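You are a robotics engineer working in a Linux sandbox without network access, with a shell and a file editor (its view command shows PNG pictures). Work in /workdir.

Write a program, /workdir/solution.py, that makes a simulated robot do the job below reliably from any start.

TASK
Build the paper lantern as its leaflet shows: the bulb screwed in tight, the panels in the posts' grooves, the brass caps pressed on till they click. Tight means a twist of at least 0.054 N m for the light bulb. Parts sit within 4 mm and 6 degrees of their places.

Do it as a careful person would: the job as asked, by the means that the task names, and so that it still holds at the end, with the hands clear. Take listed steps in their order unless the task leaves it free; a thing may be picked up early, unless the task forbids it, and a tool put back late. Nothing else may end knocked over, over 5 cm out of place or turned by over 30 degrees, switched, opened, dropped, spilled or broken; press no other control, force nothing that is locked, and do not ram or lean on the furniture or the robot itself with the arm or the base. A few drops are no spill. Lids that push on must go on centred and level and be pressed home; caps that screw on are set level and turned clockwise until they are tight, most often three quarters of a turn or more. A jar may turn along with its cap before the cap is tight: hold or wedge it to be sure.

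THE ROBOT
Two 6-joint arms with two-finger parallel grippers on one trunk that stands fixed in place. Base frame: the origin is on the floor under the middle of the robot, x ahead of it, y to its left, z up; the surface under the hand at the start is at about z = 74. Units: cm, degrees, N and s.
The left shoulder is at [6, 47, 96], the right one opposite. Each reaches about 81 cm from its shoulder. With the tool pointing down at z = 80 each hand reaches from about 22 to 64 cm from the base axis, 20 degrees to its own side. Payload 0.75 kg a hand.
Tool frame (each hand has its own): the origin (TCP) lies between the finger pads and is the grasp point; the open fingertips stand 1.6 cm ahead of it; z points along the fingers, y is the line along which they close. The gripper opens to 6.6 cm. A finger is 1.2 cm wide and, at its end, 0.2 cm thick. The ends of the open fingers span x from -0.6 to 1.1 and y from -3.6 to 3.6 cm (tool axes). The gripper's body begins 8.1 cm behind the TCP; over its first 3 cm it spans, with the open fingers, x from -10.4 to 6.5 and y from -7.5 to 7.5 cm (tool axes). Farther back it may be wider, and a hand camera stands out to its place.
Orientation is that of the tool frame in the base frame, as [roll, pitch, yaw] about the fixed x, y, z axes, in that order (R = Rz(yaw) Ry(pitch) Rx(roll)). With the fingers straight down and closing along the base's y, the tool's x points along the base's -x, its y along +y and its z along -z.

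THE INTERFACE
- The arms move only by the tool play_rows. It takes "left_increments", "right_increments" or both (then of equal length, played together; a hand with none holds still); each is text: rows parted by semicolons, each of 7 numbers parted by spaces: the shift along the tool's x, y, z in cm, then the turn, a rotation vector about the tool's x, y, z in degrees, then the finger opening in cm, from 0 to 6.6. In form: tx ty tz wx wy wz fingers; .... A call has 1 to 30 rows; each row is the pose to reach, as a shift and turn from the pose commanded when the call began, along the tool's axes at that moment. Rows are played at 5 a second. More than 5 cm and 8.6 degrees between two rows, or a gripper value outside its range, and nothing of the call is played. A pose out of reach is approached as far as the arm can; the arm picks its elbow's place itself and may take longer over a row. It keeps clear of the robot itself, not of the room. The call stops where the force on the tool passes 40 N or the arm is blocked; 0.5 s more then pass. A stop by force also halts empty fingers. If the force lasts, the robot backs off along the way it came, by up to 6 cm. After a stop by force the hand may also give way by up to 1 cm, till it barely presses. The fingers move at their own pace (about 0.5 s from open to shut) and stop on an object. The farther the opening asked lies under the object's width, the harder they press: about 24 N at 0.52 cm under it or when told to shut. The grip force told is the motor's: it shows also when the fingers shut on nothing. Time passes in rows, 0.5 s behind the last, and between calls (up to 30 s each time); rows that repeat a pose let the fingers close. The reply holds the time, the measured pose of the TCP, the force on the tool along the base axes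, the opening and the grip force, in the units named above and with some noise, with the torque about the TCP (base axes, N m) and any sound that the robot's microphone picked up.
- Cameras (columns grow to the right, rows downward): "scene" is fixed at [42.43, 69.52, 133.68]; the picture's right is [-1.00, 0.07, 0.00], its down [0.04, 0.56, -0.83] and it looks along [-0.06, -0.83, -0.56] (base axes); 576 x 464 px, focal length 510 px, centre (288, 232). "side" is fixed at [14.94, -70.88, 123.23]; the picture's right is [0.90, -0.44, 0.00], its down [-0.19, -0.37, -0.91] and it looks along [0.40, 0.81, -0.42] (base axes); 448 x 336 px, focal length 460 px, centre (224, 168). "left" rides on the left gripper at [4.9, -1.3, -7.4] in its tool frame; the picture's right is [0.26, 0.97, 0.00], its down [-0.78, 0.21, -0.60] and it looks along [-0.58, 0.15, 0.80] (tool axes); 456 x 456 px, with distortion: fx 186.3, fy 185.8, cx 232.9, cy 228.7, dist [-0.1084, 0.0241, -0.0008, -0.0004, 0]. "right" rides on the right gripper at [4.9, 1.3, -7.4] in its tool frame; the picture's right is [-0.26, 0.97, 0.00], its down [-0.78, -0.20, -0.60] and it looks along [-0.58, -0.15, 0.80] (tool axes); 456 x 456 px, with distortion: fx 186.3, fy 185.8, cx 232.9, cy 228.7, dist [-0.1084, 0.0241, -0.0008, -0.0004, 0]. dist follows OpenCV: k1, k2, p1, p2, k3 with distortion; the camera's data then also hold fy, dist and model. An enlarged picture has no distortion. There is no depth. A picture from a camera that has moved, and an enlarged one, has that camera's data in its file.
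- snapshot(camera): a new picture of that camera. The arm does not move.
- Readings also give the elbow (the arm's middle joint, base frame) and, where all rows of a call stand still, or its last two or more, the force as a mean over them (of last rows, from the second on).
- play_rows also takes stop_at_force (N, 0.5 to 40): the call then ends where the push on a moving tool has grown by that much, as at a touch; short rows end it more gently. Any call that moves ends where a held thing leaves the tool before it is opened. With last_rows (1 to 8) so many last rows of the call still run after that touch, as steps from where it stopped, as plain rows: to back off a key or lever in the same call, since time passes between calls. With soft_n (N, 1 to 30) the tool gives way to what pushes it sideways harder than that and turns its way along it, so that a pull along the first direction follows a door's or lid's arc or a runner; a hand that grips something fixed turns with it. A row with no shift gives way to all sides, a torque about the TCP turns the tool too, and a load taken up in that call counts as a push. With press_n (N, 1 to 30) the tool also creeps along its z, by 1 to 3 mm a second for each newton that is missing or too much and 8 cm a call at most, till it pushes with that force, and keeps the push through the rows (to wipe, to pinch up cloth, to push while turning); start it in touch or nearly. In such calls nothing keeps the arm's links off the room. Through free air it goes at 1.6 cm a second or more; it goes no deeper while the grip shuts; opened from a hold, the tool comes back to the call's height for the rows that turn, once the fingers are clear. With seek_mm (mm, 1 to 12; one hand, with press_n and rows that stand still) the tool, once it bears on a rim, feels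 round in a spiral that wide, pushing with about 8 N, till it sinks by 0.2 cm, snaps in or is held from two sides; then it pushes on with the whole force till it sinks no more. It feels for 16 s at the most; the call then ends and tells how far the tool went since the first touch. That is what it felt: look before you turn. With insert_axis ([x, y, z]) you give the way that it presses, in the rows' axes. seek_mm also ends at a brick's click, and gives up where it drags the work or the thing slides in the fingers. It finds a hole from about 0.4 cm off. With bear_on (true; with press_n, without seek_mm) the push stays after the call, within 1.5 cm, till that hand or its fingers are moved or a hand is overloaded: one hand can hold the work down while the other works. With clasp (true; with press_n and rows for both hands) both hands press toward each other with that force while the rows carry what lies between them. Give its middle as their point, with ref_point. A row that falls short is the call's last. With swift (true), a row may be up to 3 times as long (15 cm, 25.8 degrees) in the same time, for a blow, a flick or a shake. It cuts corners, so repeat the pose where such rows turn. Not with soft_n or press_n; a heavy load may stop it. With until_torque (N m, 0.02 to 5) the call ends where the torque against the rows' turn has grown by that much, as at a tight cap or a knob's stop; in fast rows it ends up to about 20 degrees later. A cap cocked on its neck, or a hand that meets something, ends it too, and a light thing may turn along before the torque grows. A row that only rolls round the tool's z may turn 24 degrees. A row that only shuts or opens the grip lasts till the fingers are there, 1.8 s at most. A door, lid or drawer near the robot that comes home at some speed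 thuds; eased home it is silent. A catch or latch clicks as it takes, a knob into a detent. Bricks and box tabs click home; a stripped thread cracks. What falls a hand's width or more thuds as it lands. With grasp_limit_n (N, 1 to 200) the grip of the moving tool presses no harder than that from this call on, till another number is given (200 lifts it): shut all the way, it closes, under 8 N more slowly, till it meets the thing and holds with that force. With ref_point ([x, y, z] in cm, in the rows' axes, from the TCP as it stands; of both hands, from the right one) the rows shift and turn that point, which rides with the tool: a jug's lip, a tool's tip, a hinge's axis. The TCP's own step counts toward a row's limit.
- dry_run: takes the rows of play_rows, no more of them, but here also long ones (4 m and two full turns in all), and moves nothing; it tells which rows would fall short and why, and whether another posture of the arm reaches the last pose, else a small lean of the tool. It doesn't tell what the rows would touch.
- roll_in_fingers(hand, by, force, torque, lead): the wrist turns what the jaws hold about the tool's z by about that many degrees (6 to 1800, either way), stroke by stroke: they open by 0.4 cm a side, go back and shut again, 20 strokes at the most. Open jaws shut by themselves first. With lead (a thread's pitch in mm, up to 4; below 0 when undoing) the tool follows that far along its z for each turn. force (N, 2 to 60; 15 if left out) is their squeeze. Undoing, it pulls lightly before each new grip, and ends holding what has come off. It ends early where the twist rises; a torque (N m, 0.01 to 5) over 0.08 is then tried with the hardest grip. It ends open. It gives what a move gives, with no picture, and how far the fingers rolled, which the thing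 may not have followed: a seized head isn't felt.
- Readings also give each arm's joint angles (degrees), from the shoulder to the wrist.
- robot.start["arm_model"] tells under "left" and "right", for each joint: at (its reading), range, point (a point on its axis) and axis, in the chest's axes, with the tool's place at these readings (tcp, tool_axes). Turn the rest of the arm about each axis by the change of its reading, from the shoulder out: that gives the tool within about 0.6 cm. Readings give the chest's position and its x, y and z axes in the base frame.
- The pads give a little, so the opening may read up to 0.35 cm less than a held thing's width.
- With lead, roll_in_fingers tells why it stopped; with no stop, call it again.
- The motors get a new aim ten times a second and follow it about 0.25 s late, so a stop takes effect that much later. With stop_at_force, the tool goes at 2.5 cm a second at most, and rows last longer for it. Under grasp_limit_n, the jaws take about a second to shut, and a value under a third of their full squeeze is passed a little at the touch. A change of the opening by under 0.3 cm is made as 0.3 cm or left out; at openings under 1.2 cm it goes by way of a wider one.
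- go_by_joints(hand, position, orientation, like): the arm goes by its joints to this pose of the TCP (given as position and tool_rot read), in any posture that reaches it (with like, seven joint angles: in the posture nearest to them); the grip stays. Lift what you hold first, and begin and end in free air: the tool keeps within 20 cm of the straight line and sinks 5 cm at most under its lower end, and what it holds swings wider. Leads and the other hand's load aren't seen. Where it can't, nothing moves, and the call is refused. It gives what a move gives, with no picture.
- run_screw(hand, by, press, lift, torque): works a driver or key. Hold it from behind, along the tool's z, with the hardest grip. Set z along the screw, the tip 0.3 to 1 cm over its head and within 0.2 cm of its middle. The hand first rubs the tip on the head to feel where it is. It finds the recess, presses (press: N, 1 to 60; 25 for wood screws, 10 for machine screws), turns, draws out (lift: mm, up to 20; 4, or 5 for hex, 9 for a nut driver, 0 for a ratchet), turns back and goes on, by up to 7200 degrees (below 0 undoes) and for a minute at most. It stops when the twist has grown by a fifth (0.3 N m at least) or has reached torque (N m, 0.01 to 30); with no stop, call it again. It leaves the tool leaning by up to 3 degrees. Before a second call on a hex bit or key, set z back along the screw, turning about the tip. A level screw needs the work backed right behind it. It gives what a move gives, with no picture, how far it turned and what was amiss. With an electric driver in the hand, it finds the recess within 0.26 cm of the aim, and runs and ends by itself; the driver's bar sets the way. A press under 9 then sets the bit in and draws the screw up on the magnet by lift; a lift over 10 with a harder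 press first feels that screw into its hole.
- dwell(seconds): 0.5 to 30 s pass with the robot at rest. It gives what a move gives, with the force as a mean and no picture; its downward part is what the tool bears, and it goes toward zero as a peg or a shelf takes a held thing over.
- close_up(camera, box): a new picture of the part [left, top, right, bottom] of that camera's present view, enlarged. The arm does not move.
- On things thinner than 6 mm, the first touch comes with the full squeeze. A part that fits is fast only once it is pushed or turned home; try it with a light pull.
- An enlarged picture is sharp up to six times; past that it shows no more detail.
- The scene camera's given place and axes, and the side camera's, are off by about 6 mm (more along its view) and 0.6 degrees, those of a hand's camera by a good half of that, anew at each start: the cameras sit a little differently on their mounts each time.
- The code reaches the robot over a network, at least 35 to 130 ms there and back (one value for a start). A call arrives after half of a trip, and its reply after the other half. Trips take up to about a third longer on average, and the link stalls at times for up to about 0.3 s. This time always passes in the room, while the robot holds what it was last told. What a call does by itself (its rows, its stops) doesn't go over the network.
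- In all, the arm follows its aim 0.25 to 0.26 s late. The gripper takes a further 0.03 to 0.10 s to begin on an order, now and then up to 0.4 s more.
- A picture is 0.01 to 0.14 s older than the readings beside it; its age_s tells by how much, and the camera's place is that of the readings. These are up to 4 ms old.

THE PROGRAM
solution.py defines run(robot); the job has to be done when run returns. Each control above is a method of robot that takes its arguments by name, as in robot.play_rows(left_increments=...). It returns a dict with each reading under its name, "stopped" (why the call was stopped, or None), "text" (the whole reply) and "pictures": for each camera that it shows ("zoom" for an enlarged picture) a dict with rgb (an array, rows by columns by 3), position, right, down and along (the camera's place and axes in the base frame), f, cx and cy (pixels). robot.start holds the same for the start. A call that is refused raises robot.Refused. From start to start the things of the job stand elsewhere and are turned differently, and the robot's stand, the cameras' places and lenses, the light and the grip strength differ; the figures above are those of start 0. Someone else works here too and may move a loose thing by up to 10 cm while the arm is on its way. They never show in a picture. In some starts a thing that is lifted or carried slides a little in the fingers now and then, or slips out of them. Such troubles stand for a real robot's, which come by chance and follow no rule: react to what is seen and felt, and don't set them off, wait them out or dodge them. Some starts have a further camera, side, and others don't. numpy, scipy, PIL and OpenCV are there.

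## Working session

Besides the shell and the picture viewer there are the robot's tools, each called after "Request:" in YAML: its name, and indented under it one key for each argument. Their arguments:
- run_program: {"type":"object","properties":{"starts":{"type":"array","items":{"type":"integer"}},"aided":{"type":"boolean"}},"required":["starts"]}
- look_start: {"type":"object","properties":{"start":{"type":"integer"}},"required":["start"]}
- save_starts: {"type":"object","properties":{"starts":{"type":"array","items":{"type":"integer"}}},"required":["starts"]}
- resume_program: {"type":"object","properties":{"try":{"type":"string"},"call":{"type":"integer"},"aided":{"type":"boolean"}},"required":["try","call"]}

Start 0 reads:
time_s: 0.0
left_position: [35.52, 22.01, 107.41]
left_tool_rot: [179.3, -0.7, 179.9]
left_force: [0.1, -0.4, -1.1]
left_ft_torque: [-0.01, 0.01, 0.01]
left_width: 6.6
left_grasp_force: 0.0
left_joint angles: [40.3, 6.1, 0.0, 79.7, -0.1, 95.2, 40.1]
left_elbow: [12.91, 41.12, 125.2]
right_position: [34.57, -6.67, 97.97]
right_tool_rot: [-179.2, -0.5, -179.9]
right_force: [-0.7, -1.5, -0.9]
right_ft_torque: [0.04, 0.02, -0.02]
right_width: 6.6
right_grasp_force: 0.1
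right_joint angles: [54.7, 29.1, 0.0, 63.6, -0.1, 88.3, 54.5]
right_elbow: [17.4, -30.8, 119.28]
chest position: [-0.01, 0.01, 96.0]
chest axes: [[1.0, 0.0, 0.0], [0.0, 1.0, 0.0], [0.0, 0.0, 1.0]]
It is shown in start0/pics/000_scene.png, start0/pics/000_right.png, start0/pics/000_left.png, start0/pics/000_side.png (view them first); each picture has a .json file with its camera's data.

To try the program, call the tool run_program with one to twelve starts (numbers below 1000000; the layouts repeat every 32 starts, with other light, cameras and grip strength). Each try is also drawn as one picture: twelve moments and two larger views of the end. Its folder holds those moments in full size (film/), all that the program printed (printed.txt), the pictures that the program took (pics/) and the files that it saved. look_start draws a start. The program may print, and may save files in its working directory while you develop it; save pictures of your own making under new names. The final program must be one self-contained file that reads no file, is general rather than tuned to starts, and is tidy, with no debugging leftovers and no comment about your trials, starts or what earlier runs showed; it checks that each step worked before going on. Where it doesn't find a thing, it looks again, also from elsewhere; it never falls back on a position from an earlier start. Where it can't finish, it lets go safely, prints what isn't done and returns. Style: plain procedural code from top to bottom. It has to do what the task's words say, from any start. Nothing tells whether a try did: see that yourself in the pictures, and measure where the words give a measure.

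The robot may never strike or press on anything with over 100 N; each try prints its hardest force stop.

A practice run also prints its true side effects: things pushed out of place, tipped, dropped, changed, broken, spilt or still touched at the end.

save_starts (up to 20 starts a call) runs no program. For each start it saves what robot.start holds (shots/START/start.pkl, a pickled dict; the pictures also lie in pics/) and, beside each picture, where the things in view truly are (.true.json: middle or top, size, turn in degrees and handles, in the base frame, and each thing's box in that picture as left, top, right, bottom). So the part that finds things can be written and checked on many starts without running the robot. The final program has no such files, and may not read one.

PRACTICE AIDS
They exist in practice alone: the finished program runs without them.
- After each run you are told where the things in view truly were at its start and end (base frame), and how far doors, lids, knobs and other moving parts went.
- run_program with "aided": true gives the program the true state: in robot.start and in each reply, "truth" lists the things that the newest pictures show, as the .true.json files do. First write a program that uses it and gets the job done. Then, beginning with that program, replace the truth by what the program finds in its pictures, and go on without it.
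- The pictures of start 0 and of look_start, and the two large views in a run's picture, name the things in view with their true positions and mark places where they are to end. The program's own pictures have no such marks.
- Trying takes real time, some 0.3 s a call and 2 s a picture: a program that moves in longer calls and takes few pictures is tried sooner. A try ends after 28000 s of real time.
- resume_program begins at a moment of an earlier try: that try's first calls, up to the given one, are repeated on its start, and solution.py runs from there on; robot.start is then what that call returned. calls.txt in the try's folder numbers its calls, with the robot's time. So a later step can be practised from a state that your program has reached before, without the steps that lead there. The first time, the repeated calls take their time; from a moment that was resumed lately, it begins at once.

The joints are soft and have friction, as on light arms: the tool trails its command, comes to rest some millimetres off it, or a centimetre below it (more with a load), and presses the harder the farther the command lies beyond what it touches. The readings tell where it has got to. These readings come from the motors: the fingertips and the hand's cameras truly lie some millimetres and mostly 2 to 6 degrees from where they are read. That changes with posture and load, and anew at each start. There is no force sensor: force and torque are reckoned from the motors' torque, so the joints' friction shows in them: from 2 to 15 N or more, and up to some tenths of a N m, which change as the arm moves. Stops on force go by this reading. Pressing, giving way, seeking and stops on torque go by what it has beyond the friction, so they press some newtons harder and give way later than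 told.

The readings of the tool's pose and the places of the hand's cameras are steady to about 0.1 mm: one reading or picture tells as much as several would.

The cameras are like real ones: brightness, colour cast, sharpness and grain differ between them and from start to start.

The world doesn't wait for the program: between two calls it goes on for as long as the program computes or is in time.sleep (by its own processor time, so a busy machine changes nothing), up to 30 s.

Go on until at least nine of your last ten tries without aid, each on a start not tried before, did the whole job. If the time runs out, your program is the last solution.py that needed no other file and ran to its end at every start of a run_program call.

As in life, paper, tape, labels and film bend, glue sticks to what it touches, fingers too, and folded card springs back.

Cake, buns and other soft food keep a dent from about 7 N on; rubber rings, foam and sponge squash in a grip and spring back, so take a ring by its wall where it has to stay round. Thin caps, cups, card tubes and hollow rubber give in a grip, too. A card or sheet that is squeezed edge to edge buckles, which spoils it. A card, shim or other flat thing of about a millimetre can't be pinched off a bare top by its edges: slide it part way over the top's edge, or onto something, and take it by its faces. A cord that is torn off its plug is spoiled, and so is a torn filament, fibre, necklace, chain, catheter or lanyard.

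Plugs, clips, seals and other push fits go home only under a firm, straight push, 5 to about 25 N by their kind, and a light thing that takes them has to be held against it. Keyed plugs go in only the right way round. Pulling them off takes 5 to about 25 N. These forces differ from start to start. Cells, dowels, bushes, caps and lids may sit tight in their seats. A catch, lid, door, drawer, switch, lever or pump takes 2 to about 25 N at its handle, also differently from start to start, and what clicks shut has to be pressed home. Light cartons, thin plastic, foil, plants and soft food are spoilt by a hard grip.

```bash
cd /workdir; ls -laR . | head -50; cat start0/pics/*.json; nproc; free -g; python3 -c "import numpy, scipy, cv2, PIL; print(numpy.__version__, scipy.__version__, cv2.__version__, PIL.__version__)"; python3 --version
```

```text
.:
total 16
drwxr-xr-x  4 agent agent 4096 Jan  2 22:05 .
drwxr-xr-x 22 root  root  4096 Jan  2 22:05 ..
drwxr-xr-x  2 agent agent 4096 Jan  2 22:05 pics
drwxr-xr-x  3 agent agent 4096 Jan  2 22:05 start0

./pics:
total 8
drwxr-xr-x 2 agent agent 4096 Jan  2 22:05 .
drwxr-xr-x 4 agent agent 4096 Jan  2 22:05 ..

./start0:
total 12
drwxr-xr-x 3 agent agent 4096 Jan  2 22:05 .
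drwxr-xr-x 4 agent agent 4096 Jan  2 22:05 ..
drwxr-xr-x 2 agent agent 4096 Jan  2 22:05 pics

./start0/pics:
total 1288
drwxr-xr-x 2 agent agent   4096 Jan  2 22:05 .
drwxr-xr-x 3 agent agent   4096 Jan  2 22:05 ..
-rw-r--r-- 1 agent agent    272 Jan  1  1970 000_left.json
-rw-r--r-- 1 agent agent 305972 Jan  1  1970 000_left.png
-rw-r--r-- 1 agent agent    277 Jan  1  1970 000_right.json
-rw-r--r-- 1 agent agent 301137 Jan  1  1970 000_right.png
-rw-r--r-- 1 agent agent    195 Jan  1  1970 000_scene.json
-rw-r--r-- 1 agent agent 420538 Jan  1  1970 000_scene.png
-rw-r--r-- 1 agent agent    195 Jan  1  1970 000_side.json
-rw-r--r-- 1 agent agent 259745 Jan  1  1970 000_side.png
{"position": [30.73, 20.64, 114.91], "right": [-0.2536, 0.9672, 0.0134], "down": [0.783, 0.1971, 0.59], "along": [0.568, 0.1601, -0.8073], "f": 186.3, "cx": 232.9, "cy": 228.7, "fy": 185.8, "dist": [-0.1084, 0.0241, -0.0008, -0.0004, 0], "model": "radial", "age_s": 0.045}{"position": [29.89, -5.24, 105.4], "right": [0.2538, 0.9672, -0.0165], "down": [0.7807, -0.1947, 0.5938], "along": [0.5711, -0.1636, -0.8044], "f": 186.3, "cx": 232.9, "cy": 228.7, "fy": 185.8, "dist": [-0.1084, 0.0241, -0.0008, -0.0004, 0], "model": "radial", "age_s": 0.026}{"position": [42.43, 69.52, 133.68], "right": [-0.9977, 0.0681, 0.0], "down": [0.0382, 0.5597, -0.8278], "along": [-0.0564, -0.8259, -0.561], "f": 509.9, "cx": 288.0, "cy": 232.0, "age_s": 0.023}{"position": [14.94, -70.88, 123.23], "right": [0.8957, -0.4446, 0.0], "down": [-0.1851, -0.373, -0.9092], "along": [0.4043, 0.8144, -0.4164], "f": 459.8, "cx": 224.0, "cy": 168.0, "age_s": 0.04}2
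               total        used        free      shared  buff/cache   available
Mem:               3           0           3           0           0           3
Swap:              0           0           0
2.3.5 1.16.1 4.12.0 12.3.0
Python 3.13.15
```

View /workdir/start0/pics/000_scene.png

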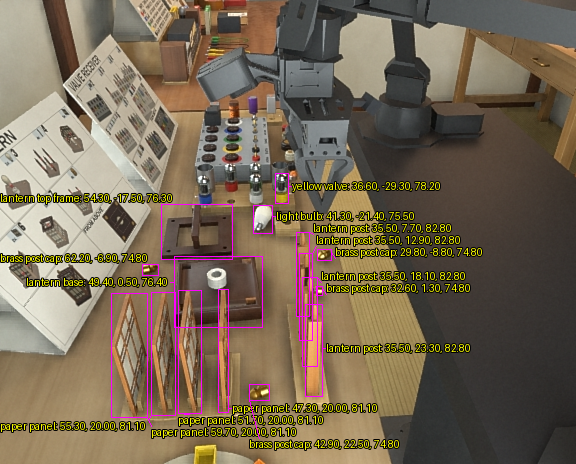

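View /workdir/start0/pics/000_right.png

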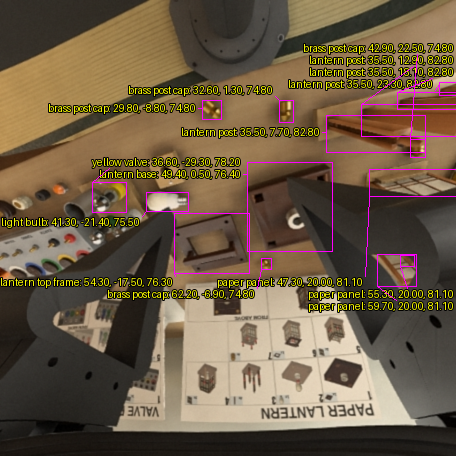

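View /workdir/start0/pics/000_left.png

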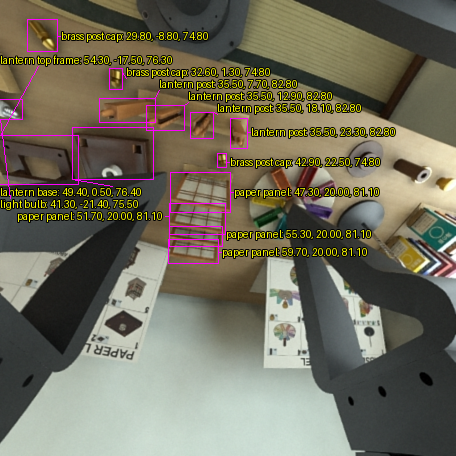

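View /workdir/start0/pics/000_side.png

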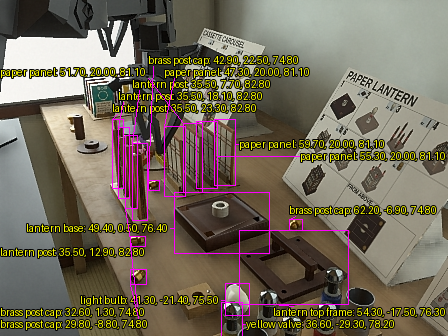

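Request:
save_starts:
  starts: [0,1,2,3,4,5,6,7,8,9,10,11,12,13,14,15]

```text
shots/0: start.pkl, pics/000_scene.true.json, pics/000_right.true.json, pics/000_left.true.json, pics/000_side.true.json
shots/1: start.pkl, pics/000_scene.true.json, pics/000_right.true.json, pics/000_left.true.json, pics/000_side.true.json
shots/2: start.pkl, pics/000_scene.true.json, pics/000_right.true.json, pics/000_left.true.json, pics/000_side.true.json
shots/3: start.pkl, pics/000_scene.true.json, pics/000_right.true.json, pics/000_left.true.json, pics/000_side.true.json
shots/4: start.pkl, pics/000_scene.true.json, pics/000_right.true.json, pics/000_left.true.json, pics/000_side.true.json
shots/5: start.pkl, pics/000_scene.true.json, pics/000_right.true.json, pics/000_left.true.json, pics/000_side.true.json
shots/6: start.pkl, pics/000_scene.true.json, pics/000_right.true.json, pics/000_left.true.json, pics/000_side.true.json
shots/7: start.pkl, pics/000_scene.true.json, pics/000_right.true.json, pics/000_left.true.json, pics/000_side.true.json
shots/8: start.pkl, pics/000_scene.true.json, pics/000_right.true.json, pics/000_left.true.json, pics/000_side.true.json
shots/9: start.pkl, pics/000_scene.true.json, pics/000_right.true.json, pics/000_left.true.json, pics/000_side.true.json
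shots/10: start.pkl, pics/000_scene.true.json, pics/000_right.true.json, pics/000_left.true.json, pics/000_side.true.json
shots/11: start.pkl, pics/000_scene.true.json, pics/000_right.true.json, pics/000_left.true.json, pics/000_side.true.json
shots/12: start.pkl, pics/000_scene.true.json, pics/000_right.true.json, pics/000_left.true.json, pics/000_side.true.json
shots/13: start.pkl, pics/000_scene.true.json, pics/000_right.true.json, pics/000_left.true.json, pics/000_side.true.json
shots/14: start.pkl, pics/000_scene.true.json, pics/000_right.true.json, pics/000_left.true.json, pics/000_side.true.json
shots/15: start.pkl, pics/000_scene.true.json, pics/000_right.true.json, pics/000_left.true.json, pics/000_side.true.json
```

```bash
cd /workdir; ls -R shots/0; cat shots/0/pics/000_scene.true.json; python3 -c "
import pickle
s=pickle.load(open('shots/0/start.pkl','rb'))
for k,v in s.items():
    if k=='pictures':
        for c,p in v.items(): print(c,{a:(b if a!='rgb' else b.shape) for a,b in p.items()})
    else: print(k,v)
"
```

```text
shots/0:
pics
start.pkl

shots/0/pics:
000_left.json
000_left.png
000_left.true.json
000_right.json
000_right.png
000_right.true.json
000_scene.json
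000_scene.png
000_scene.true.json
000_side.json
000_side.png
000_side.true.json
{"time_s": 0.0, "things": [{"name": "lantern base", "centre": [49.4, 0.5, 76.4], "size": [14.0, 14.0, 4.8], "yaw": 94.0, "tilt": 0, "foot_top_z": [74.0, 78.8], "box": [174, 256, 262, 327]}, {"name": "lantern post", "centre": [35.5, 23.3, 82.8], "size": [1.6, 1.6, 17.6], "yaw": -90.0, "tilt": 0, "foot_top_z": [74.0, 91.6], "box": [305, 304, 322, 396]}, {"name": "lantern post", "centre": [35.5, 18.1, 82.8], "size": [1.6, 1.6, 17.6], "yaw": 90.0, "tilt": 0, "foot_top_z": [74.0, 91.6], "box": [302, 277, 317, 366]}, {"name": "lantern post", "centre": [35.5, 12.9, 82.8], "size": [1.6, 1.6, 17.6], "yaw": 0.0, "tilt": 0, "foot_top_z": [74.0, 91.6], "box": [299, 253, 312, 340]}, {"name": "lantern post", "centre": [35.5, 7.7, 82.8], "size": [1.6, 1.6, 17.6], "yaw": -90.0, "tilt": 0, "foot_top_z": [74.0, 91.6], "box": [296, 232, 309, 316]}, {"name": "paper panel", "centre": [47.3, 20.0, 81.1], "size": [9.8, 0.5, 13.4], "yaw": -90.0, "tilt": 2, "foot_top_z": [74.4, 87.8], "box": [218, 289, 228, 412]}, {"name": "paper panel", "centre": [51.7, 20.0, 81.1], "size": [9.8, 0.5, 13.4], "yaw": -90.0, "tilt": 2, "foot_top_z": [74.4, 87.8], "box": [178, 290, 201, 413]}, {"name": "paper panel", "centre": [55.3, 20.0, 81.1], "size": [9.8, 0.5, 13.4], "yaw": -90.0, "tilt": 2, "foot_top_z": [74.4, 87.8], "box": [151, 292, 175, 415]}, {"name": "paper panel", "centre": [59.7, 20.0, 81.1], "size": [9.8, 0.5, 13.4], "yaw": -90.0, "tilt": 2, "foot_top_z": [74.4, 87.8], "box": [111, 293, 147, 417]}, {"name": "lantern top frame", "centre": [54.3, -17.5, 76.3], "size": [13.4, 13.4, 4.6], "yaw": -88.0, "tilt": 0, "foot_top_z": [74.0, 78.6], "box": [161, 204, 232, 259]}, {"name": "light bulb", "centre": [41.3, -21.4, 75.5], "size":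 [3.5, 3.5, 7.3], "yaw": 72.0, "tilt": 79, "foot_top_z": [73.1, 77.9], "box": [253, 205, 272, 233]}, {"name": "brass post cap", "centre": [32.6, 1.3, 74.8], "size": [1.7, 1.7, 2.7], "yaw": -7.0, "tilt": 90, "foot_top_z": [74.0, 75.7], "box": [316, 286, 322, 295]}, {"name": "brass post cap", "centre": [42.9, 22.5, 74.8], "size": [1.7, 1.7, 2.7], "yaw": 21.0, "tilt": 90, "foot_top_z": [74.0, 75.7], "box": [249, 384, 269, 400]}, {"name": "brass post cap", "centre": [29.8, -8.8, 74.8], "size": [1.7, 1.7, 2.7], "yaw": 36.0, "tilt": 90, "foot_top_z": [74.0, 75.7], "box": [317, 249, 331, 260]}, {"name": "brass post cap", "centre": [62.2, -6.9, 74.8], "size": [1.7, 1.7, 2.7], "yaw": -163.0, "tilt": 90, "foot_top_z": [74.0, 75.7], "box": [142, 264, 158, 275]}, {"name": "yellow valve", "centre": [36.6, -29.3, 78.2], "size": [2.9, 2.9, 7.8], "yaw": -90.0, "tilt": 0, "foot_top_z": [74.3, 82.0], "box": [275, 173, 288, 203]}]}stopped None
text time_s: 0.0
left_position: [35.52, 22.01, 107.41]
left_tool_rot: [179.3, -0.7, 179.9]
left_force: [0.1, -0.4, -1.1]
left_ft_torque: [-0.01, 0.01, 0.01]
left_width: 6.6
left_grasp_force: 0.0
left_joint angles: [40.3, 6.1, 0.0, 79.7, -0.1, 95.2, 40.1]
left_elbow: [12.91, 41.12, 125.2]
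right_position: [34.57, -6.67, 97.97]
right_tool_rot: [-179.2, -0.5, -179.9]
right_force: [-0.7, -1.5, -0.9]
right_ft_torque: [0.04, 0.02, -0.02]
right_width: 6.6
right_grasp_force: 0.1
right_joint angles: [54.7, 29.1, 0.0, 63.6, -0.1, 88.3, 54.5]
right_elbow: [17.4, -30.8, 119.28]
chest position: [-0.01, 0.01, 96.0]
chest axes: [[1.0, 0.0, 0.0], [0.0, 1.0, 0.0], [0.0, 0.0, 1.0]]
time_s 0.0
left_position [35.52, 22.01, 107.41]
left_tool_rot [179.3, -0.7, 179.9]
left_force [0.1, -0.4, -1.1]
left_ft_torque [-0.01, 0.01, 0.01]
left_width 6.6
left_grasp_force 0.0
left_joint angles [40.3, 6.1, 0.0, 79.7, -0.1, 95.2, 40.1]
left_elbow [12.91, 41.12, 125.2]
right_position [34.57, -6.67, 97.97]
right_tool_rot [-179.2, -0.5, -179.9]
right_force [-0.7, -1.5, -0.9]
right_ft_torque [0.04, 0.02, -0.02]
right_width 6.6
right_grasp_force 0.1
right_joint angles [54.7, 29.1, 0.0, 63.6, -0.1, 88.3, 54.5]
right_elbow [17.4, -30.8, 119.28]
chest position [-0.01, 0.01, 96.0]
chest axes [[1.0, 0.0, 0.0], [0.0, 1.0, 0.0], [0.0, 0.0, 1.0]]
scene {'position': array([ 42.43,  69.52, 133.68]), 'right': array([-0.9977,  0.0681,  0.    ]), 'down': array([ 0.0382,  0.5597, -0.8278]), 'along': array([-0.0564, -0.8259, -0.561 ]), 'f': 509.9, 'cx': 288.0, 'cy': 232.0, 'age_s': 0.023, 'rgb': (464, 576, 3)}
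right {'position': array([ 29.89,  -5.24, 105.4 ]), 'right': array([ 0.2538,  0.9672, -0.0165]), 'down': array([ 0.7807, -0.1947,  0.5938]), 'along': array([ 0.5711, -0.1636, -0.8044]), 'f': 186.3, 'cx': 232.9, 'cy': 228.7, 'fy': 185.8, 'dist': array([-0.1084,  0.0241, -0.0008, -0.0004,  0.    ]), 'model': 'radial', 'age_s': 0.026, 'rgb': (456, 456, 3)}
left {'position': array([ 30.73,  20.64, 114.91]), 'right': array([-0.2536,  0.9672,  0.0134]), 'down': array([0.783 , 0.1971, 0.59  ]), 'along': array([ 0.568 ,  0.1601, -0.8073]), 'f': 186.3, 'cx': 232.9, 'cy': 228.7, 'fy': 185.8, 'dist': array([-0.1084,  0.0241, -0.0008, -0.0004,  0.    ]), 'model': 'radial', 'age_s': 0.045, 'rgb': (456, 456, 3)}
side {'position': array([ 14.94, -70.88, 123.23]), 'right': array([ 0.8957, -0.4446,  0.    ]), 'down': array([-0.1851, -0.373 , -0.9092]), 'along': array([ 0.4043,  0.8144, -0.4164]), 'f': 459.8, 'cx': 224.0, 'cy': 168.0, 'age_s': 0.04, 'rgb': (336, 448, 3)}
arm_model {'left': {'at': [40.26, 6.07, 0.0, 79.74, -0.05, 95.17, 40.1], 'range': [[-175.0, 175.0], [-104.0, 70.0], [0.0, 0.0], [2.0, 178.0], [-175.0, 175.0], [-105.0, 126.0], [-175.0, 175.0]], 'point': [[6.0, 47.0, -4.81], [6.0, 47.0, 0.0], [6.0, 47.0, 0.0], [12.94, 41.12, 29.2], [28.16, 28.23, 30.66], [35.77, 21.78, 31.39], [35.64, 21.91, 20.92]], 'axis': [[0.0, 0.0, -1.0], [0.6463, 0.7631, 0.0], [0.0, 0.0, 0.0], [0.6463, 0.7631, 0.0], [-0.761, 0.6446, -0.073], [0.6463, 0.7631, 0.0009], [0.0126, -0.0118, 0.9999]], 'slides': [False, False, False, False, False, False, False], 'tcp': [35.53, 22.02, 11.42], 'tool_axes': [[-0.9999, 0.0019, 0.0118], [0.002, 0.9999, 0.0118], [-0.0118, 0.0118, -0.9999]]}, 'right': {'at': [54.73, 29.07, 0.0, 63.57, -0.06, 88.33, 54.55], 'range': [[-175.0, 175.0], [-104.0, 70.0], [0.0, 0.0], [2.0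, 178.0], [-175.0, 175.0], [-105.0, 126.0], [-175.0, 175.0]], 'point': [[6.0, -47.0, -4.8], [6.0, -47.0, 0.0], [6.0, -47.0, 0.0], [17.42, -30.85, 23.33], [28.96, -14.54, 22.41], [34.73, -6.38, 21.94], [34.64, -6.54, 11.47]], 'axis': [[0.0, 0.0, 1.0], [-0.8164, 0.5775, 0.0], [0.0, 0.0, 0.0], [-0.8164, 0.5775, 0.0], [0.5768, 0.8156, -0.0461], [-0.8164, 0.5774, -0.0011], [-0.0089, -0.0146, -0.9999]], 'slides': [False, False, False, False, False, False, False], 'tcp': [34.56, -6.67, 1.97], 'tool_axes': [[-1.0, -0.0023, 0.0081], [-0.0025, 0.9999, -0.0145], [-0.0081, -0.0145, -0.9999]]}}
```

```bash
cd /workdir; python3 -c "
import json,glob,pickle
for s in range(16):
    print('== start',s)
    st=pickle.load(open(f'shots/{s}/start.pkl','rb'))
    print(st['left_position'],st['right_position'],st['chest position'],list(st['pictures']), st['pictures']['scene']['position'], st['pictures']['side']['position'] if 'side' in st['pictures'] else None)
    seen={}
    for f in glob.glob(f'shots/{s}/pics/*.true.json'):
        for t in json.load(open(f))['things']:
            seen[(t['name'],tuple(t['centre']))]=t
    for k in sorted(seen):
        t=seen[k]; print('  ',t['name'],t['centre'],t['size'],t['yaw'],t['tilt'],t['foot_top_z'], {a:b for a,b in t.items() if a not in ('name','centre','size','yaw','tilt','foot_top_z','box')} or '')
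" | head -150
```

```text
== start 0
[35.52, 22.01, 107.41] [34.57, -6.67, 97.97] [-0.01, 0.01, 96.0] ['scene', 'right', 'left', 'side'] [ 42.43  69.52 133.68] [ 14.94 -70.88 123.23]
   brass post cap [29.8, -8.8, 74.8] [1.7, 1.7, 2.7] 36.0 90 [74.0, 75.7] 
   brass post cap [32.6, 1.3, 74.8] [1.7, 1.7, 2.7] -7.0 90 [74.0, 75.7] 
   brass post cap [42.9, 22.5, 74.8] [1.7, 1.7, 2.7] 21.0 90 [74.0, 75.7] 
   brass post cap [62.2, -6.9, 74.8] [1.7, 1.7, 2.7] -163.0 90 [74.0, 75.7] 
   lantern base [49.4, 0.5, 76.4] [14.0, 14.0, 4.8] 94.0 0 [74.0, 78.8] 
   lantern post [35.5, 7.7, 82.8] [1.6, 1.6, 17.6] -90.0 0 [74.0, 91.6] 
   lantern post [35.5, 12.9, 82.8] [1.6, 1.6, 17.6] 0.0 0 [74.0, 91.6] 
   lantern post [35.5, 18.1, 82.8] [1.6, 1.6, 17.6] 90.0 0 [74.0, 91.6] 
   lantern post [35.5, 23.3, 82.8] [1.6, 1.6, 17.6] -90.0 0 [74.0, 91.6] 
   lantern top frame [54.3, -17.5, 76.3] [13.4, 13.4, 4.6] -88.0 0 [74.0, 78.6] 
   light bulb [41.3, -21.4, 75.5] [3.5, 3.5, 7.3] 72.0 79 [73.1, 77.9] 
   paper panel [47.3, 20.0, 81.1] [9.8, 0.5, 13.4] -90.0 2 [74.4, 87.8] 
   paper panel [51.7, 20.0, 81.1] [9.8, 0.5, 13.4] -90.0 2 [74.4, 87.8] 
   paper panel [55.3, 20.0, 81.1] [9.8, 0.5, 13.4] -90.0 2 [74.4, 87.8] 
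   paper panel [59.7, 20.0, 81.1] [9.8, 0.5, 13.4] -90.0 2 [74.4, 87.8] 
   yellow valve [36.6, -29.3, 78.2] [2.9, 2.9, 7.8] -90.0 0 [74.3, 82.0] 
== start 1
[34.32, 8.09, 102.34] [34.42, -23.61, 105.71] [-0.01, -0.01, 95.99] ['scene', 'right', 'left', 'side'] [  19.13 -111.4   165.12] [  9.27 -95.76 106.74]
   brass post cap [37.3, -18.5, 74.8] [1.7, 1.7, 2.7] -93.0 90 [74.0, 75.7] 
   brass post cap [38.3, -30.0, 74.8] [1.7, 1.7, 2.7] -10.0 90 [74.0, 75.7] 
   brass post cap [41.8, 6.1, 74.8] [1.7, 1.7, 2.7] 105.0 90 [74.0, 75.7] 
   brass post cap [43.0, -27.9, 74.8] [1.7, 1.7, 2.7] -53.0 90 [74.0, 75.7] 
   carousel platter [49.5, 21.5, 76.3] [21.6, 20.9, 4.6] -90.0 0 [74.0, 78.6] 
   lantern base [54.1, -18.1, 76.4] [14.0, 14.0, 4.8] -177.0 0 [74.0, 78.8] 
   lantern post [35.5, -12.3, 82.8] [1.6, 1.6, 17.6] -90.0 0 [74.0, 91.6] 
   lantern post [35.5, -7.1, 82.8] [1.6, 1.6, 17.6] 0.0 0 [74.0, 91.6] 
   lantern post [35.5, -1.9, 82.8] [1.6, 1.6, 17.6] 90.0 0 [74.0, 91.6] 
   lantern post [35.5, 3.3, 82.8] [1.6, 1.6, 17.6] -90.0 0 [74.0, 91.6] 
   lantern top frame [55.1, -36.8, 76.3] [13.4, 13.4, 4.6] -112.0 0 [74.0, 78.6] 
   light bulb [31.8, -36.8, 75.5] [3.5, 3.5, 7.3] 71.0 79 [73.1, 77.9] 
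   paper panel [47.3, 0.0, 81.1] [9.8, 0.5, 13.4] -90.0 2 [74.4, 87.8] 
   paper panel [51.7, 0.0, 81.1] [9.8, 0.5, 13.4] -90.0 2 [74.4, 87.8] 
   paper panel [55.3, 0.0, 81.1] [9.8, 0.5, 13.4] -90.0 2 [74.4, 87.8] 
   paper panel [59.7, 0.0, 81.1] [9.8, 0.5, 13.4] -90.0 2 [74.4, 87.8] 
== start 2
[32.65, 13.22, 98.98] [26.81, -10.63, 105.89] [-0.0, -0.02, 96.0] ['scene', 'right', 'left', 'side'] [ 29.04  96.61 158.97] [  3.89 -68.32 117.33]
   brass post cap [30.6, -4.7, 74.8] [1.7, 1.7, 2.7] 25.0 90 [74.0, 75.7] 
   brass post cap [31.2, -12.1, 74.8] [1.7, 1.7, 2.7] 54.0 90 [74.0, 75.7] 
   brass post cap [40.0, -20.6, 74.8] [1.7, 1.7, 2.7] 67.0 90 [74.0, 75.7] 
   brass post cap [62.8, -3.3, 74.8] [1.7, 1.7, 2.7] -24.0 90 [74.0, 75.7] 
   lantern base [49.7, 3.8, 76.4] [14.0, 14.0, 4.8] 143.0 0 [74.0, 78.8] 
   lantern post [35.5, 7.7, 82.8] [1.6, 1.6, 17.6] -90.0 0 [74.0, 91.6] 
   lantern post [35.5, 12.9, 82.8] [1.6, 1.6, 17.6] 0.0 0 [74.0, 91.6] 
   lantern post [35.5, 18.1, 82.8] [1.6, 1.6, 17.6] 90.0 0 [74.0, 91.6] 
   lantern post [35.5, 23.3, 82.8] [1.6, 1.6, 17.6] -90.0 0 [74.0, 91.6] 
   lantern top frame [52.0, -16.2, 76.3] [13.4, 13.4, 4.6] -97.0 0 [74.0, 78.6] 
   light bulb [39.2, -13.3, 75.5] [3.5, 3.5, 7.3] -69.0 79 [73.1, 77.9] 
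   paper panel [47.3, 20.0, 81.1] [9.8, 0.5, 13.4] -90.0 2 [74.4, 87.8] 
   paper panel [51.7, 20.0, 81.1] [9.8, 0.5, 13.4] -90.0 2 [74.4, 87.8] 
   paper panel [55.3, 20.0, 81.1] [9.8, 0.5, 13.4] -90.0 2 [74.4, 87.8] 
   paper panel [59.7, 20.0, 81.1] [9.8, 0.5, 13.4] -90.0 2 [74.4, 87.8] 
   yellow valve [36.6, -29.3, 78.2] [2.9, 2.9, 7.8] -90.0 0 [74.3, 82.0] 
== start 3
[33.81, 9.85, 104.49] [32.08, -14.69, 105.21] [0.01, -0.0, 96.02] ['scene', 'right', 'left', 'side'] [ 81.23  19.73 158.66] [  8.42 -78.54 119.4 ]
   brass post cap [36.2, -12.8, 74.8] [1.7, 1.7, 2.7] -29.0 90 [74.0, 75.7] 
   brass post cap [39.1, -27.0, 74.8] [1.7, 1.7, 2.7] 0.0 90 [74.0, 75.7] 
   brass post cap [40.9, -9.5, 74.8] [1.7, 1.7, 2.7] 121.0 90 [74.0, 75.7] 
   brass post cap [41.7, -17.3, 74.8] [1.7, 1.7, 2.7] 153.0 90 [74.0, 75.7] 
   lantern base [53.0, -2.2, 76.4] [14.0, 14.0, 4.8] 19.0 0 [74.0, 78.8] 
   lantern post [30.5, 2.7, 82.8] [1.6, 1.6, 17.6] -90.0 0 [74.0, 91.6] 
   lantern post [30.5, 7.9, 82.8] [1.6, 1.6, 17.6] 0.0 0 [74.0, 91.6] 
   lantern post [30.5, 13.1, 82.8] [1.6, 1.6, 17.6] 90.0 0 [74.0, 91.6] 
   lantern post [30.5, 18.3, 82.8] [1.6, 1.6, 17.6] -90.0 0 [74.0, 91.6] 
   lantern top frame [53.3, -20.4, 76.3] [13.4, 13.4, 4.6] -96.0 0 [74.0, 78.6] 
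   light bulb [39.3, 2.0, 75.5] [3.5, 3.5, 7.3] 54.0 79 [73.1, 77.9] 
   paper panel [42.3, 15.0, 81.1] [9.8, 0.5, 13.4] -90.0 2 [74.4, 87.8] 
   paper panel [46.7, 15.0, 81.1] [9.8, 0.5, 13.4] -90.0 2 [74.4, 87.8] 
   paper panel [50.3, 15.0, 81.1] [9.8, 0.5, 13.4] -90.0 2 [74.4, 87.8] 
   paper panel [54.7, 15.0, 81.1] [9.8, 0.5, 13.4] -90.0 2 [74.4, 87.8] 
   yellow valve [31.6, -34.3, 78.2] [2.9, 2.9, 7.8] -90.0 0 [74.3, 82.0] 
== start 4
[35.29, 22.36, 106.87] [33.49, -10.76, 98.49] [0.01, -0.01, 96.01] ['scene', 'right', 'left', 'side'] [ 14.73  60.68 141.5 ] [  22.02 -109.93  120.72]
   brass post cap [30.7, 3.2, 74.8] [1.7, 1.7, 2.7] 84.0 90 [74.0, 75.7] 
   brass post cap [32.2, -0.8, 74.8] [1.7, 1.7, 2.7] 5.0 90 [74.0, 75.7] 
   brass post cap [34.1, -11.6, 74.8] [1.7, 1.7, 2.7] 112.0 90 [74.0, 75.7] 
   brass post cap [42.1, 23.9, 74.8] [1.7, 1.7, 2.7] 54.0 90 [74.0, 75.7] 
   lantern base [47.7, 3.8, 76.4] [14.0, 14.0, 4.8] -102.0 0 [74.0, 78.8] 
   lantern post [35.5, 7.7, 82.8] [1.6, 1.6, 17.6] -90.0 0 [74.0, 91.6] 
   lantern post [35.5, 12.9, 82.8] [1.6, 1.6, 17.6] 0.0 0 [74.0, 91.6] 
   lantern post [35.5, 18.1, 82.8] [1.6, 1.6, 17.6] 90.0 0 [74.0, 91.6] 
   lantern post [35.5, 23.3, 82.8] [1.6, 1.6, 17.6] -90.0 0 [74.0, 91.6] 
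   lantern top frame [48.7, -15.7, 76.3] [13.4, 13.4, 4.6] -4.0 0 [74.0, 78.6] 
   light bulb [60.3, 6.6, 75.5] [3.5, 3.5, 7.3] -100.0 79 [73.1, 77.9] 
   paper panel [47.3, 20.0, 81.1] [9.8, 0.5, 13.4] -90.0 2 [74.4, 87.8] 
   paper panel [51.7, 20.0, 81.1] [9.8, 0.5, 13.4] -90.0 2 [74.4, 87.8] 
   paper panel [55.3, 20.0, 81.1] [9.8, 0.5, 13.4] -90.0 2 [74.4, 87.8] 
   paper panel [59.7, 20.0, 81.1] [9.8, 0.5, 13.4] -90.0 2 [74.4, 87.8] 
   yellow valve [36.6, -29.3, 78.2] [2.9, 2.9, 7.8] -90.0 0 [74.3, 82.0] 
== start 5
[34.17, 24.11, 106.91] [27.99, -6.85, 106.62] [-0.01, -0.01, 96.0] ['scene', 'right', 'left', 'side'] [ 16.48 -59.85 135.35] [ 11.65  78.64 109.92]
   brass post cap [29.9, 25.1, 74.8] [1.7, 1.7, 2.7] 36.0 90 [74.0, 75.7] 
   brass post cap [33.9, -4.3, 74.8] [1.7, 1.7, 2.7] 4.0 90 [74.0, 75.7] 
   brass post cap [43.3, 20.2, 74.8] [1.7, 1.7, 2.7] 136.0 90 [74.0, 75.7] 
   brass post cap [67.2, 8.1, 74.8] [1.7, 1.7, 2.7] 142.0 90 [74.0, 75.7] 
   lantern base [47.5, 8.6, 76.4] [14.0, 14.0, 4.8] 99.0 0 [74.0, 78.8] 
   lantern post [35.5, 12.7, 82.8] [1.6, 1.6, 17.6] -90.0 0 [74.0, 91.6] 
   lantern post [35.5, 17.9, 82.8] [1.6, 1.6, 17.6] 0.0 0 [74.0, 91.6] 
   lantern post [35.5, 23.1, 82.8] [1.6, 1.6, 17.6] 90.0 0 [74.0, 91.6] 
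   lantern post [35.5, 28.3, 82.8] [1.6, 1.6, 17.6] -90.0 0 [74.0, 91.6] 
   lantern top frame [50.4, -13.2, 76.3] [13.4, 13.4, 4.6] -177.0 0 [74.0, 78.6] 
   light bulb [61.4, -4.5, 75.5] [3.5, 3.5, 7.3] -105.0 79 [73.1, 77.9] 
   paper panel [47.3, 25.0, 81.1] [9.8, 0.5, 13.4] -90.0 2 [74.4, 87.8] 
   paper panel [51.7, 25.0, 81.1] [9.8, 0.5, 13.4] -90.0 2 [74.4, 87.8] 
   paper panel [55.3, 25.0, 81.1] [9.8, 0.5, 13.4] -90.0 2 [74.4, 87.8] 
   paper panel [59.7, 25.0, 81.1] [9.8, 0.5, 13.4] -90.0 2 [74.4, 87.8] 
   yellow valve [36.6, -24.3, 78.2] [2.9, 2.9, 7.8] -90.0 0 [74.3, 82.0] 
== start 6
[29.41, 74.7, 100.88] [34.42, -7.25, 100.71] [0.03, 0.01, 96.01] ['scene', 'right', 'left', 'side'] [ 20.14 -54.89 142.64] [-28.65 -39.33 110.44]
   brass post cap [28.7, 7.7, 74.8] [1.7, 1.7, 2.7] -66.0 90 [74.0, 75.7] 
   brass post cap [34.2, -6.2, 74.8] [1.7, 1.7, 2.7] 75.0 90 [74.0, 75.7] 
   brass post cap [42.8, -20.8, 74.8] [1.7, 1.7, 2.7] -126.0 90 [74.0, 75.7] 
   brass post cap [63.8, -7.2, 74.8] [1.7, 1.7, 2.7] 177.0 90 [74.0, 75.7] 
   carousel column [33.5, 63.0, 77.6] [2.8, 2.7, 7.2] 90.0 0 [74.0, 81.2] 
   lantern base [49.7, 3.4, 76.4] [14.0, 14.0, 4.8] 61.0 0 [74.0, 78.8] 
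   lantern post [35.5, 7.7, 82.8] [1.6, 1.6, 17.6] -90.0 0 [74.0, 91.6] 
   lantern post [35.5, 12.9, 82.8] [1.6, 1.6, 17.6] 0.0 0 [74.0, 91.6] 
   lantern post [35.5, 18.1, 82.8] [1.6, 1.6, 17.6] 90.0 0 [74.0, 91.6] 
   lantern post [35.5, 23.3, 82.8] [1.6, 1.6, 17.6] -90.0 0 [74.0, 91.6] 
   lantern top frame [53.3, -14.9, 76.3] [13.4, 13.4, 4.6] -90.0 0 [74.0, 78.6] 
   light bulb [35.5, -14.0, 75.5] [3.5, 3.5, 7.3] -178.0 79 [73.1, 77.9] 
   paper panel [47.3, 20.0, 81.1] [9.8, 0.5, 13.4] -90.0 2 [74.4, 87.8] 
   paper panel [51.7, 20.0, 81.1] [9.8, 0.5, 13.4] -90.0 2 [74.4, 87.8] 
   paper panel [55.3, 20.0, 81.1] [9.8, 0.5, 13.4] -90.0 2 [74.4, 87.8] 
   paper panel [59.7, 20.0, 81.1] [9.8, 0.5, 13.4] -90.0 2 [74.4, 87.8] 
== start 7
[33.03, 12.17, 100.61] [30.88, -17.13, 105.0] [-0.02, 0.0, 96.0] ['scene', 'right', 'left', 'side'] [ 82.29 -22.77 159.04] [ 18.76  67.46 122.42]
   brass post cap [26.0, -10.4, 74.8] [1.7, 1.7, 2.7] -139.0 90 [74.0, 75.7] 
   brass post cap [36.8, -27.0, 74.8] [1.7, 1.7, 2.7] -16.0 90 [74.0, 75.7] 
   brass post cap [39.4, -21.5, 74.8] [1.7, 1.7, 2.7] -105.0 90 [74.0, 75.7] 
   brass post cap [54.7, -31.2, 74.8] [1.7, 1.7, 2.7] 137.0 90 [74.0, 75.7] 
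   lantern base [53.5, -0.7, 76.4] [14.0, 14.0, 4.8] -102.0 0 [74.0, 78.8] 
   lantern post [30.5, 2.7, 82.8] [1.6, 1.6, 17.6] -90.0 0 [74.0, 91.6] 
   lantern post [30.5, 7.9, 82.8] [1.6, 1.6, 17.6] 0.0 0 [74.0, 91.6] 
   lantern post [30.5, 13.1, 82.8] [1.6, 1.6, 17.6] 90.0 0 [74.0, 91.6] 
   lantern post [30.5, 18.3, 82.8] [1.6, 1.6, 17.6] -90.0 0 [74.0, 91.6] 
   lantern top frame [53.0, -18.8, 76.3] [13.4, 13.4, 4.6] 165.0 0 [74.0, 78.6] 
   light bulb [38.1, -6.9, 75.5] [3.5, 3.5, 7.3] -29.0 79 [73.1, 77.9] 
   paper panel [42.3, 15.0, 81.1] [9.8, 0.5, 13.4] -90.0 2 [74.4, 87.8] 
   paper panel [46.7, 15.0, 81.1] [9.8, 0.5, 13.4] -90.0 2 [74.4, 87.8] 
   paper panel [50.3, 15.0, 81.1] [9.8, 0.5, 13.4] -90.0 2 [74.4, 87.8] 
   paper panel [54.7, 15.0, 81.1] [9.8, 0.5, 13.4] -90.0 2 [74.4, 87.8] 
   yellow valve [31.6, -34.2, 78.2] [2.9, 2.9, 7.8] -90.0 0 [74.3, 82.0] 
== start 8
[37.89, 64.25, 103.36] [36.09, -28.76, 99.48] [0.0, 0.0, 96.0] ['scene', 'right', 'left', 'side'] [ 70.18 -77.73 144.91] [  9.06 -88.47 114.83]
   brass post cap [30.1, 7.8, 74.8] [1.7, 1.7, 2.7] -2.0 90 [74.0, 75.7] 
   brass post cap [38.3, -31.6, 74.8] [1.7, 1.7, 2.7] -142.0 90 [74.0, 75.7] 
   brass post cap [39.6, -19.5, 74.8] [1.7, 1.7, 2.7] -23.0 90 [74.0, 75.7] 
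   brass post cap [41.7, -0.4, 74.8] [1.7, 1.7, 2.7] -117.0 90 [74.0, 75.7] Exception ignored on flushing sys.stdout:
BrokenPipeError: [Errno 32] Broken pipe
```

```bash
cd /workdir; python3 -c "
from PIL import Image
W=Image.new('RGB',(576*3,464*3))
for s in range(9):
    W.paste(Image.open(f'shots/{s}/pics/000_scene.png'),((s%3)*576,(s//3)*464))
W.save('/tmp/m.png')
"
```

```text
(no output)
```

View /tmp/m.png

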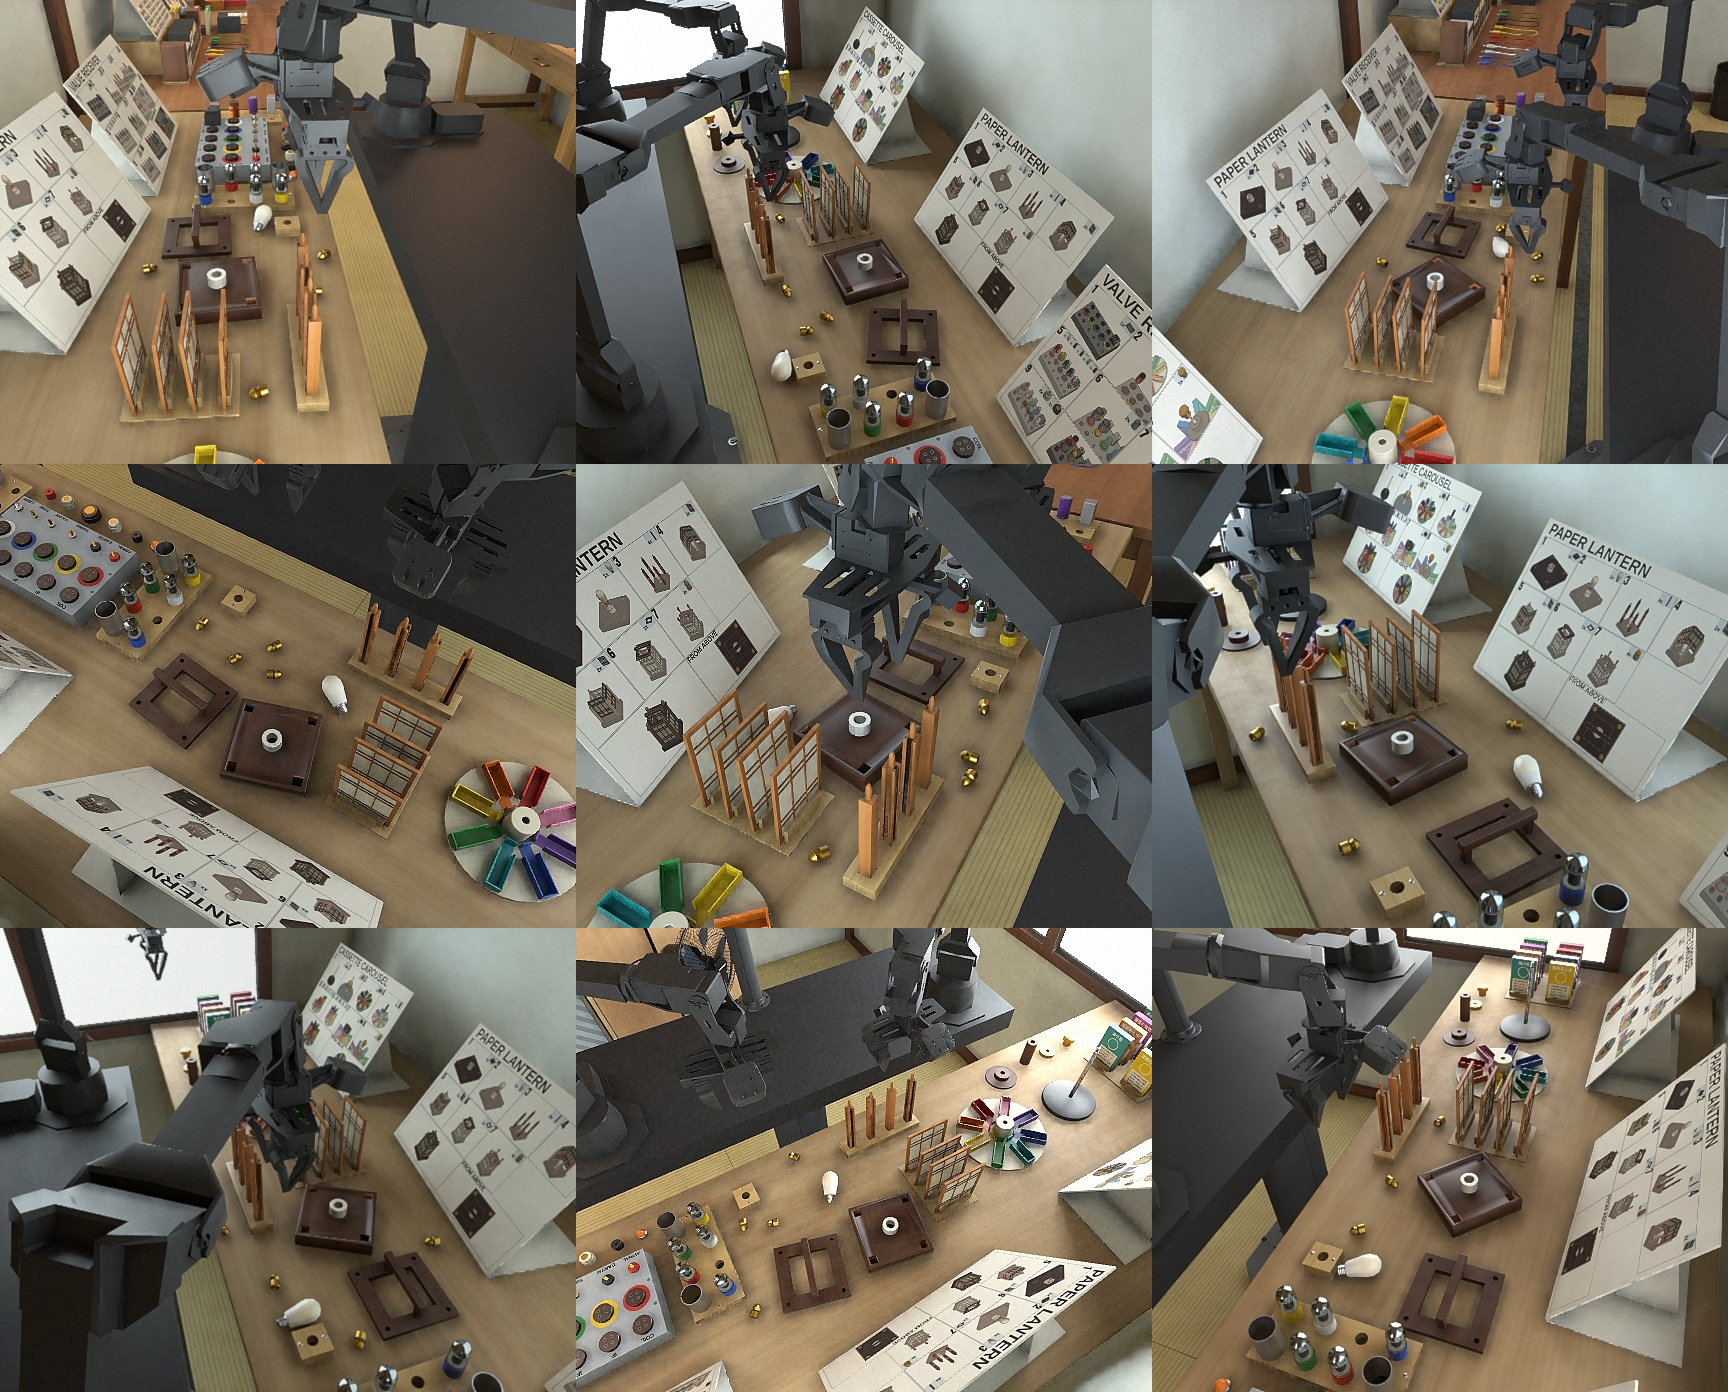

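```bash
cd /workdir; cat > solution.py <<'EOF'
import numpy as np
from PIL import Image
def run(robot):
    boxes=[(320,50,576,340),(360,60,470,170),(440,80,576,200),(330,120,450,230),(410,160,540,310),(180,225,330,350),(260,320,420,440),(185,130,305,260),(110,190,200,320),(210,390,290,460),(340,270,410,345),(170,360,220,405)]
    for i,b in enumerate(boxes):
        r=robot.close_up(camera='scene',box=list(b))
        p=r['pictures']['zoom']
        print(i,p['rgb'].shape,{k:v for k,v in p.items() if k!='rgb'})
    print(r['text'])
    print(dir(robot))
EOF
```

```text
(no output)
```

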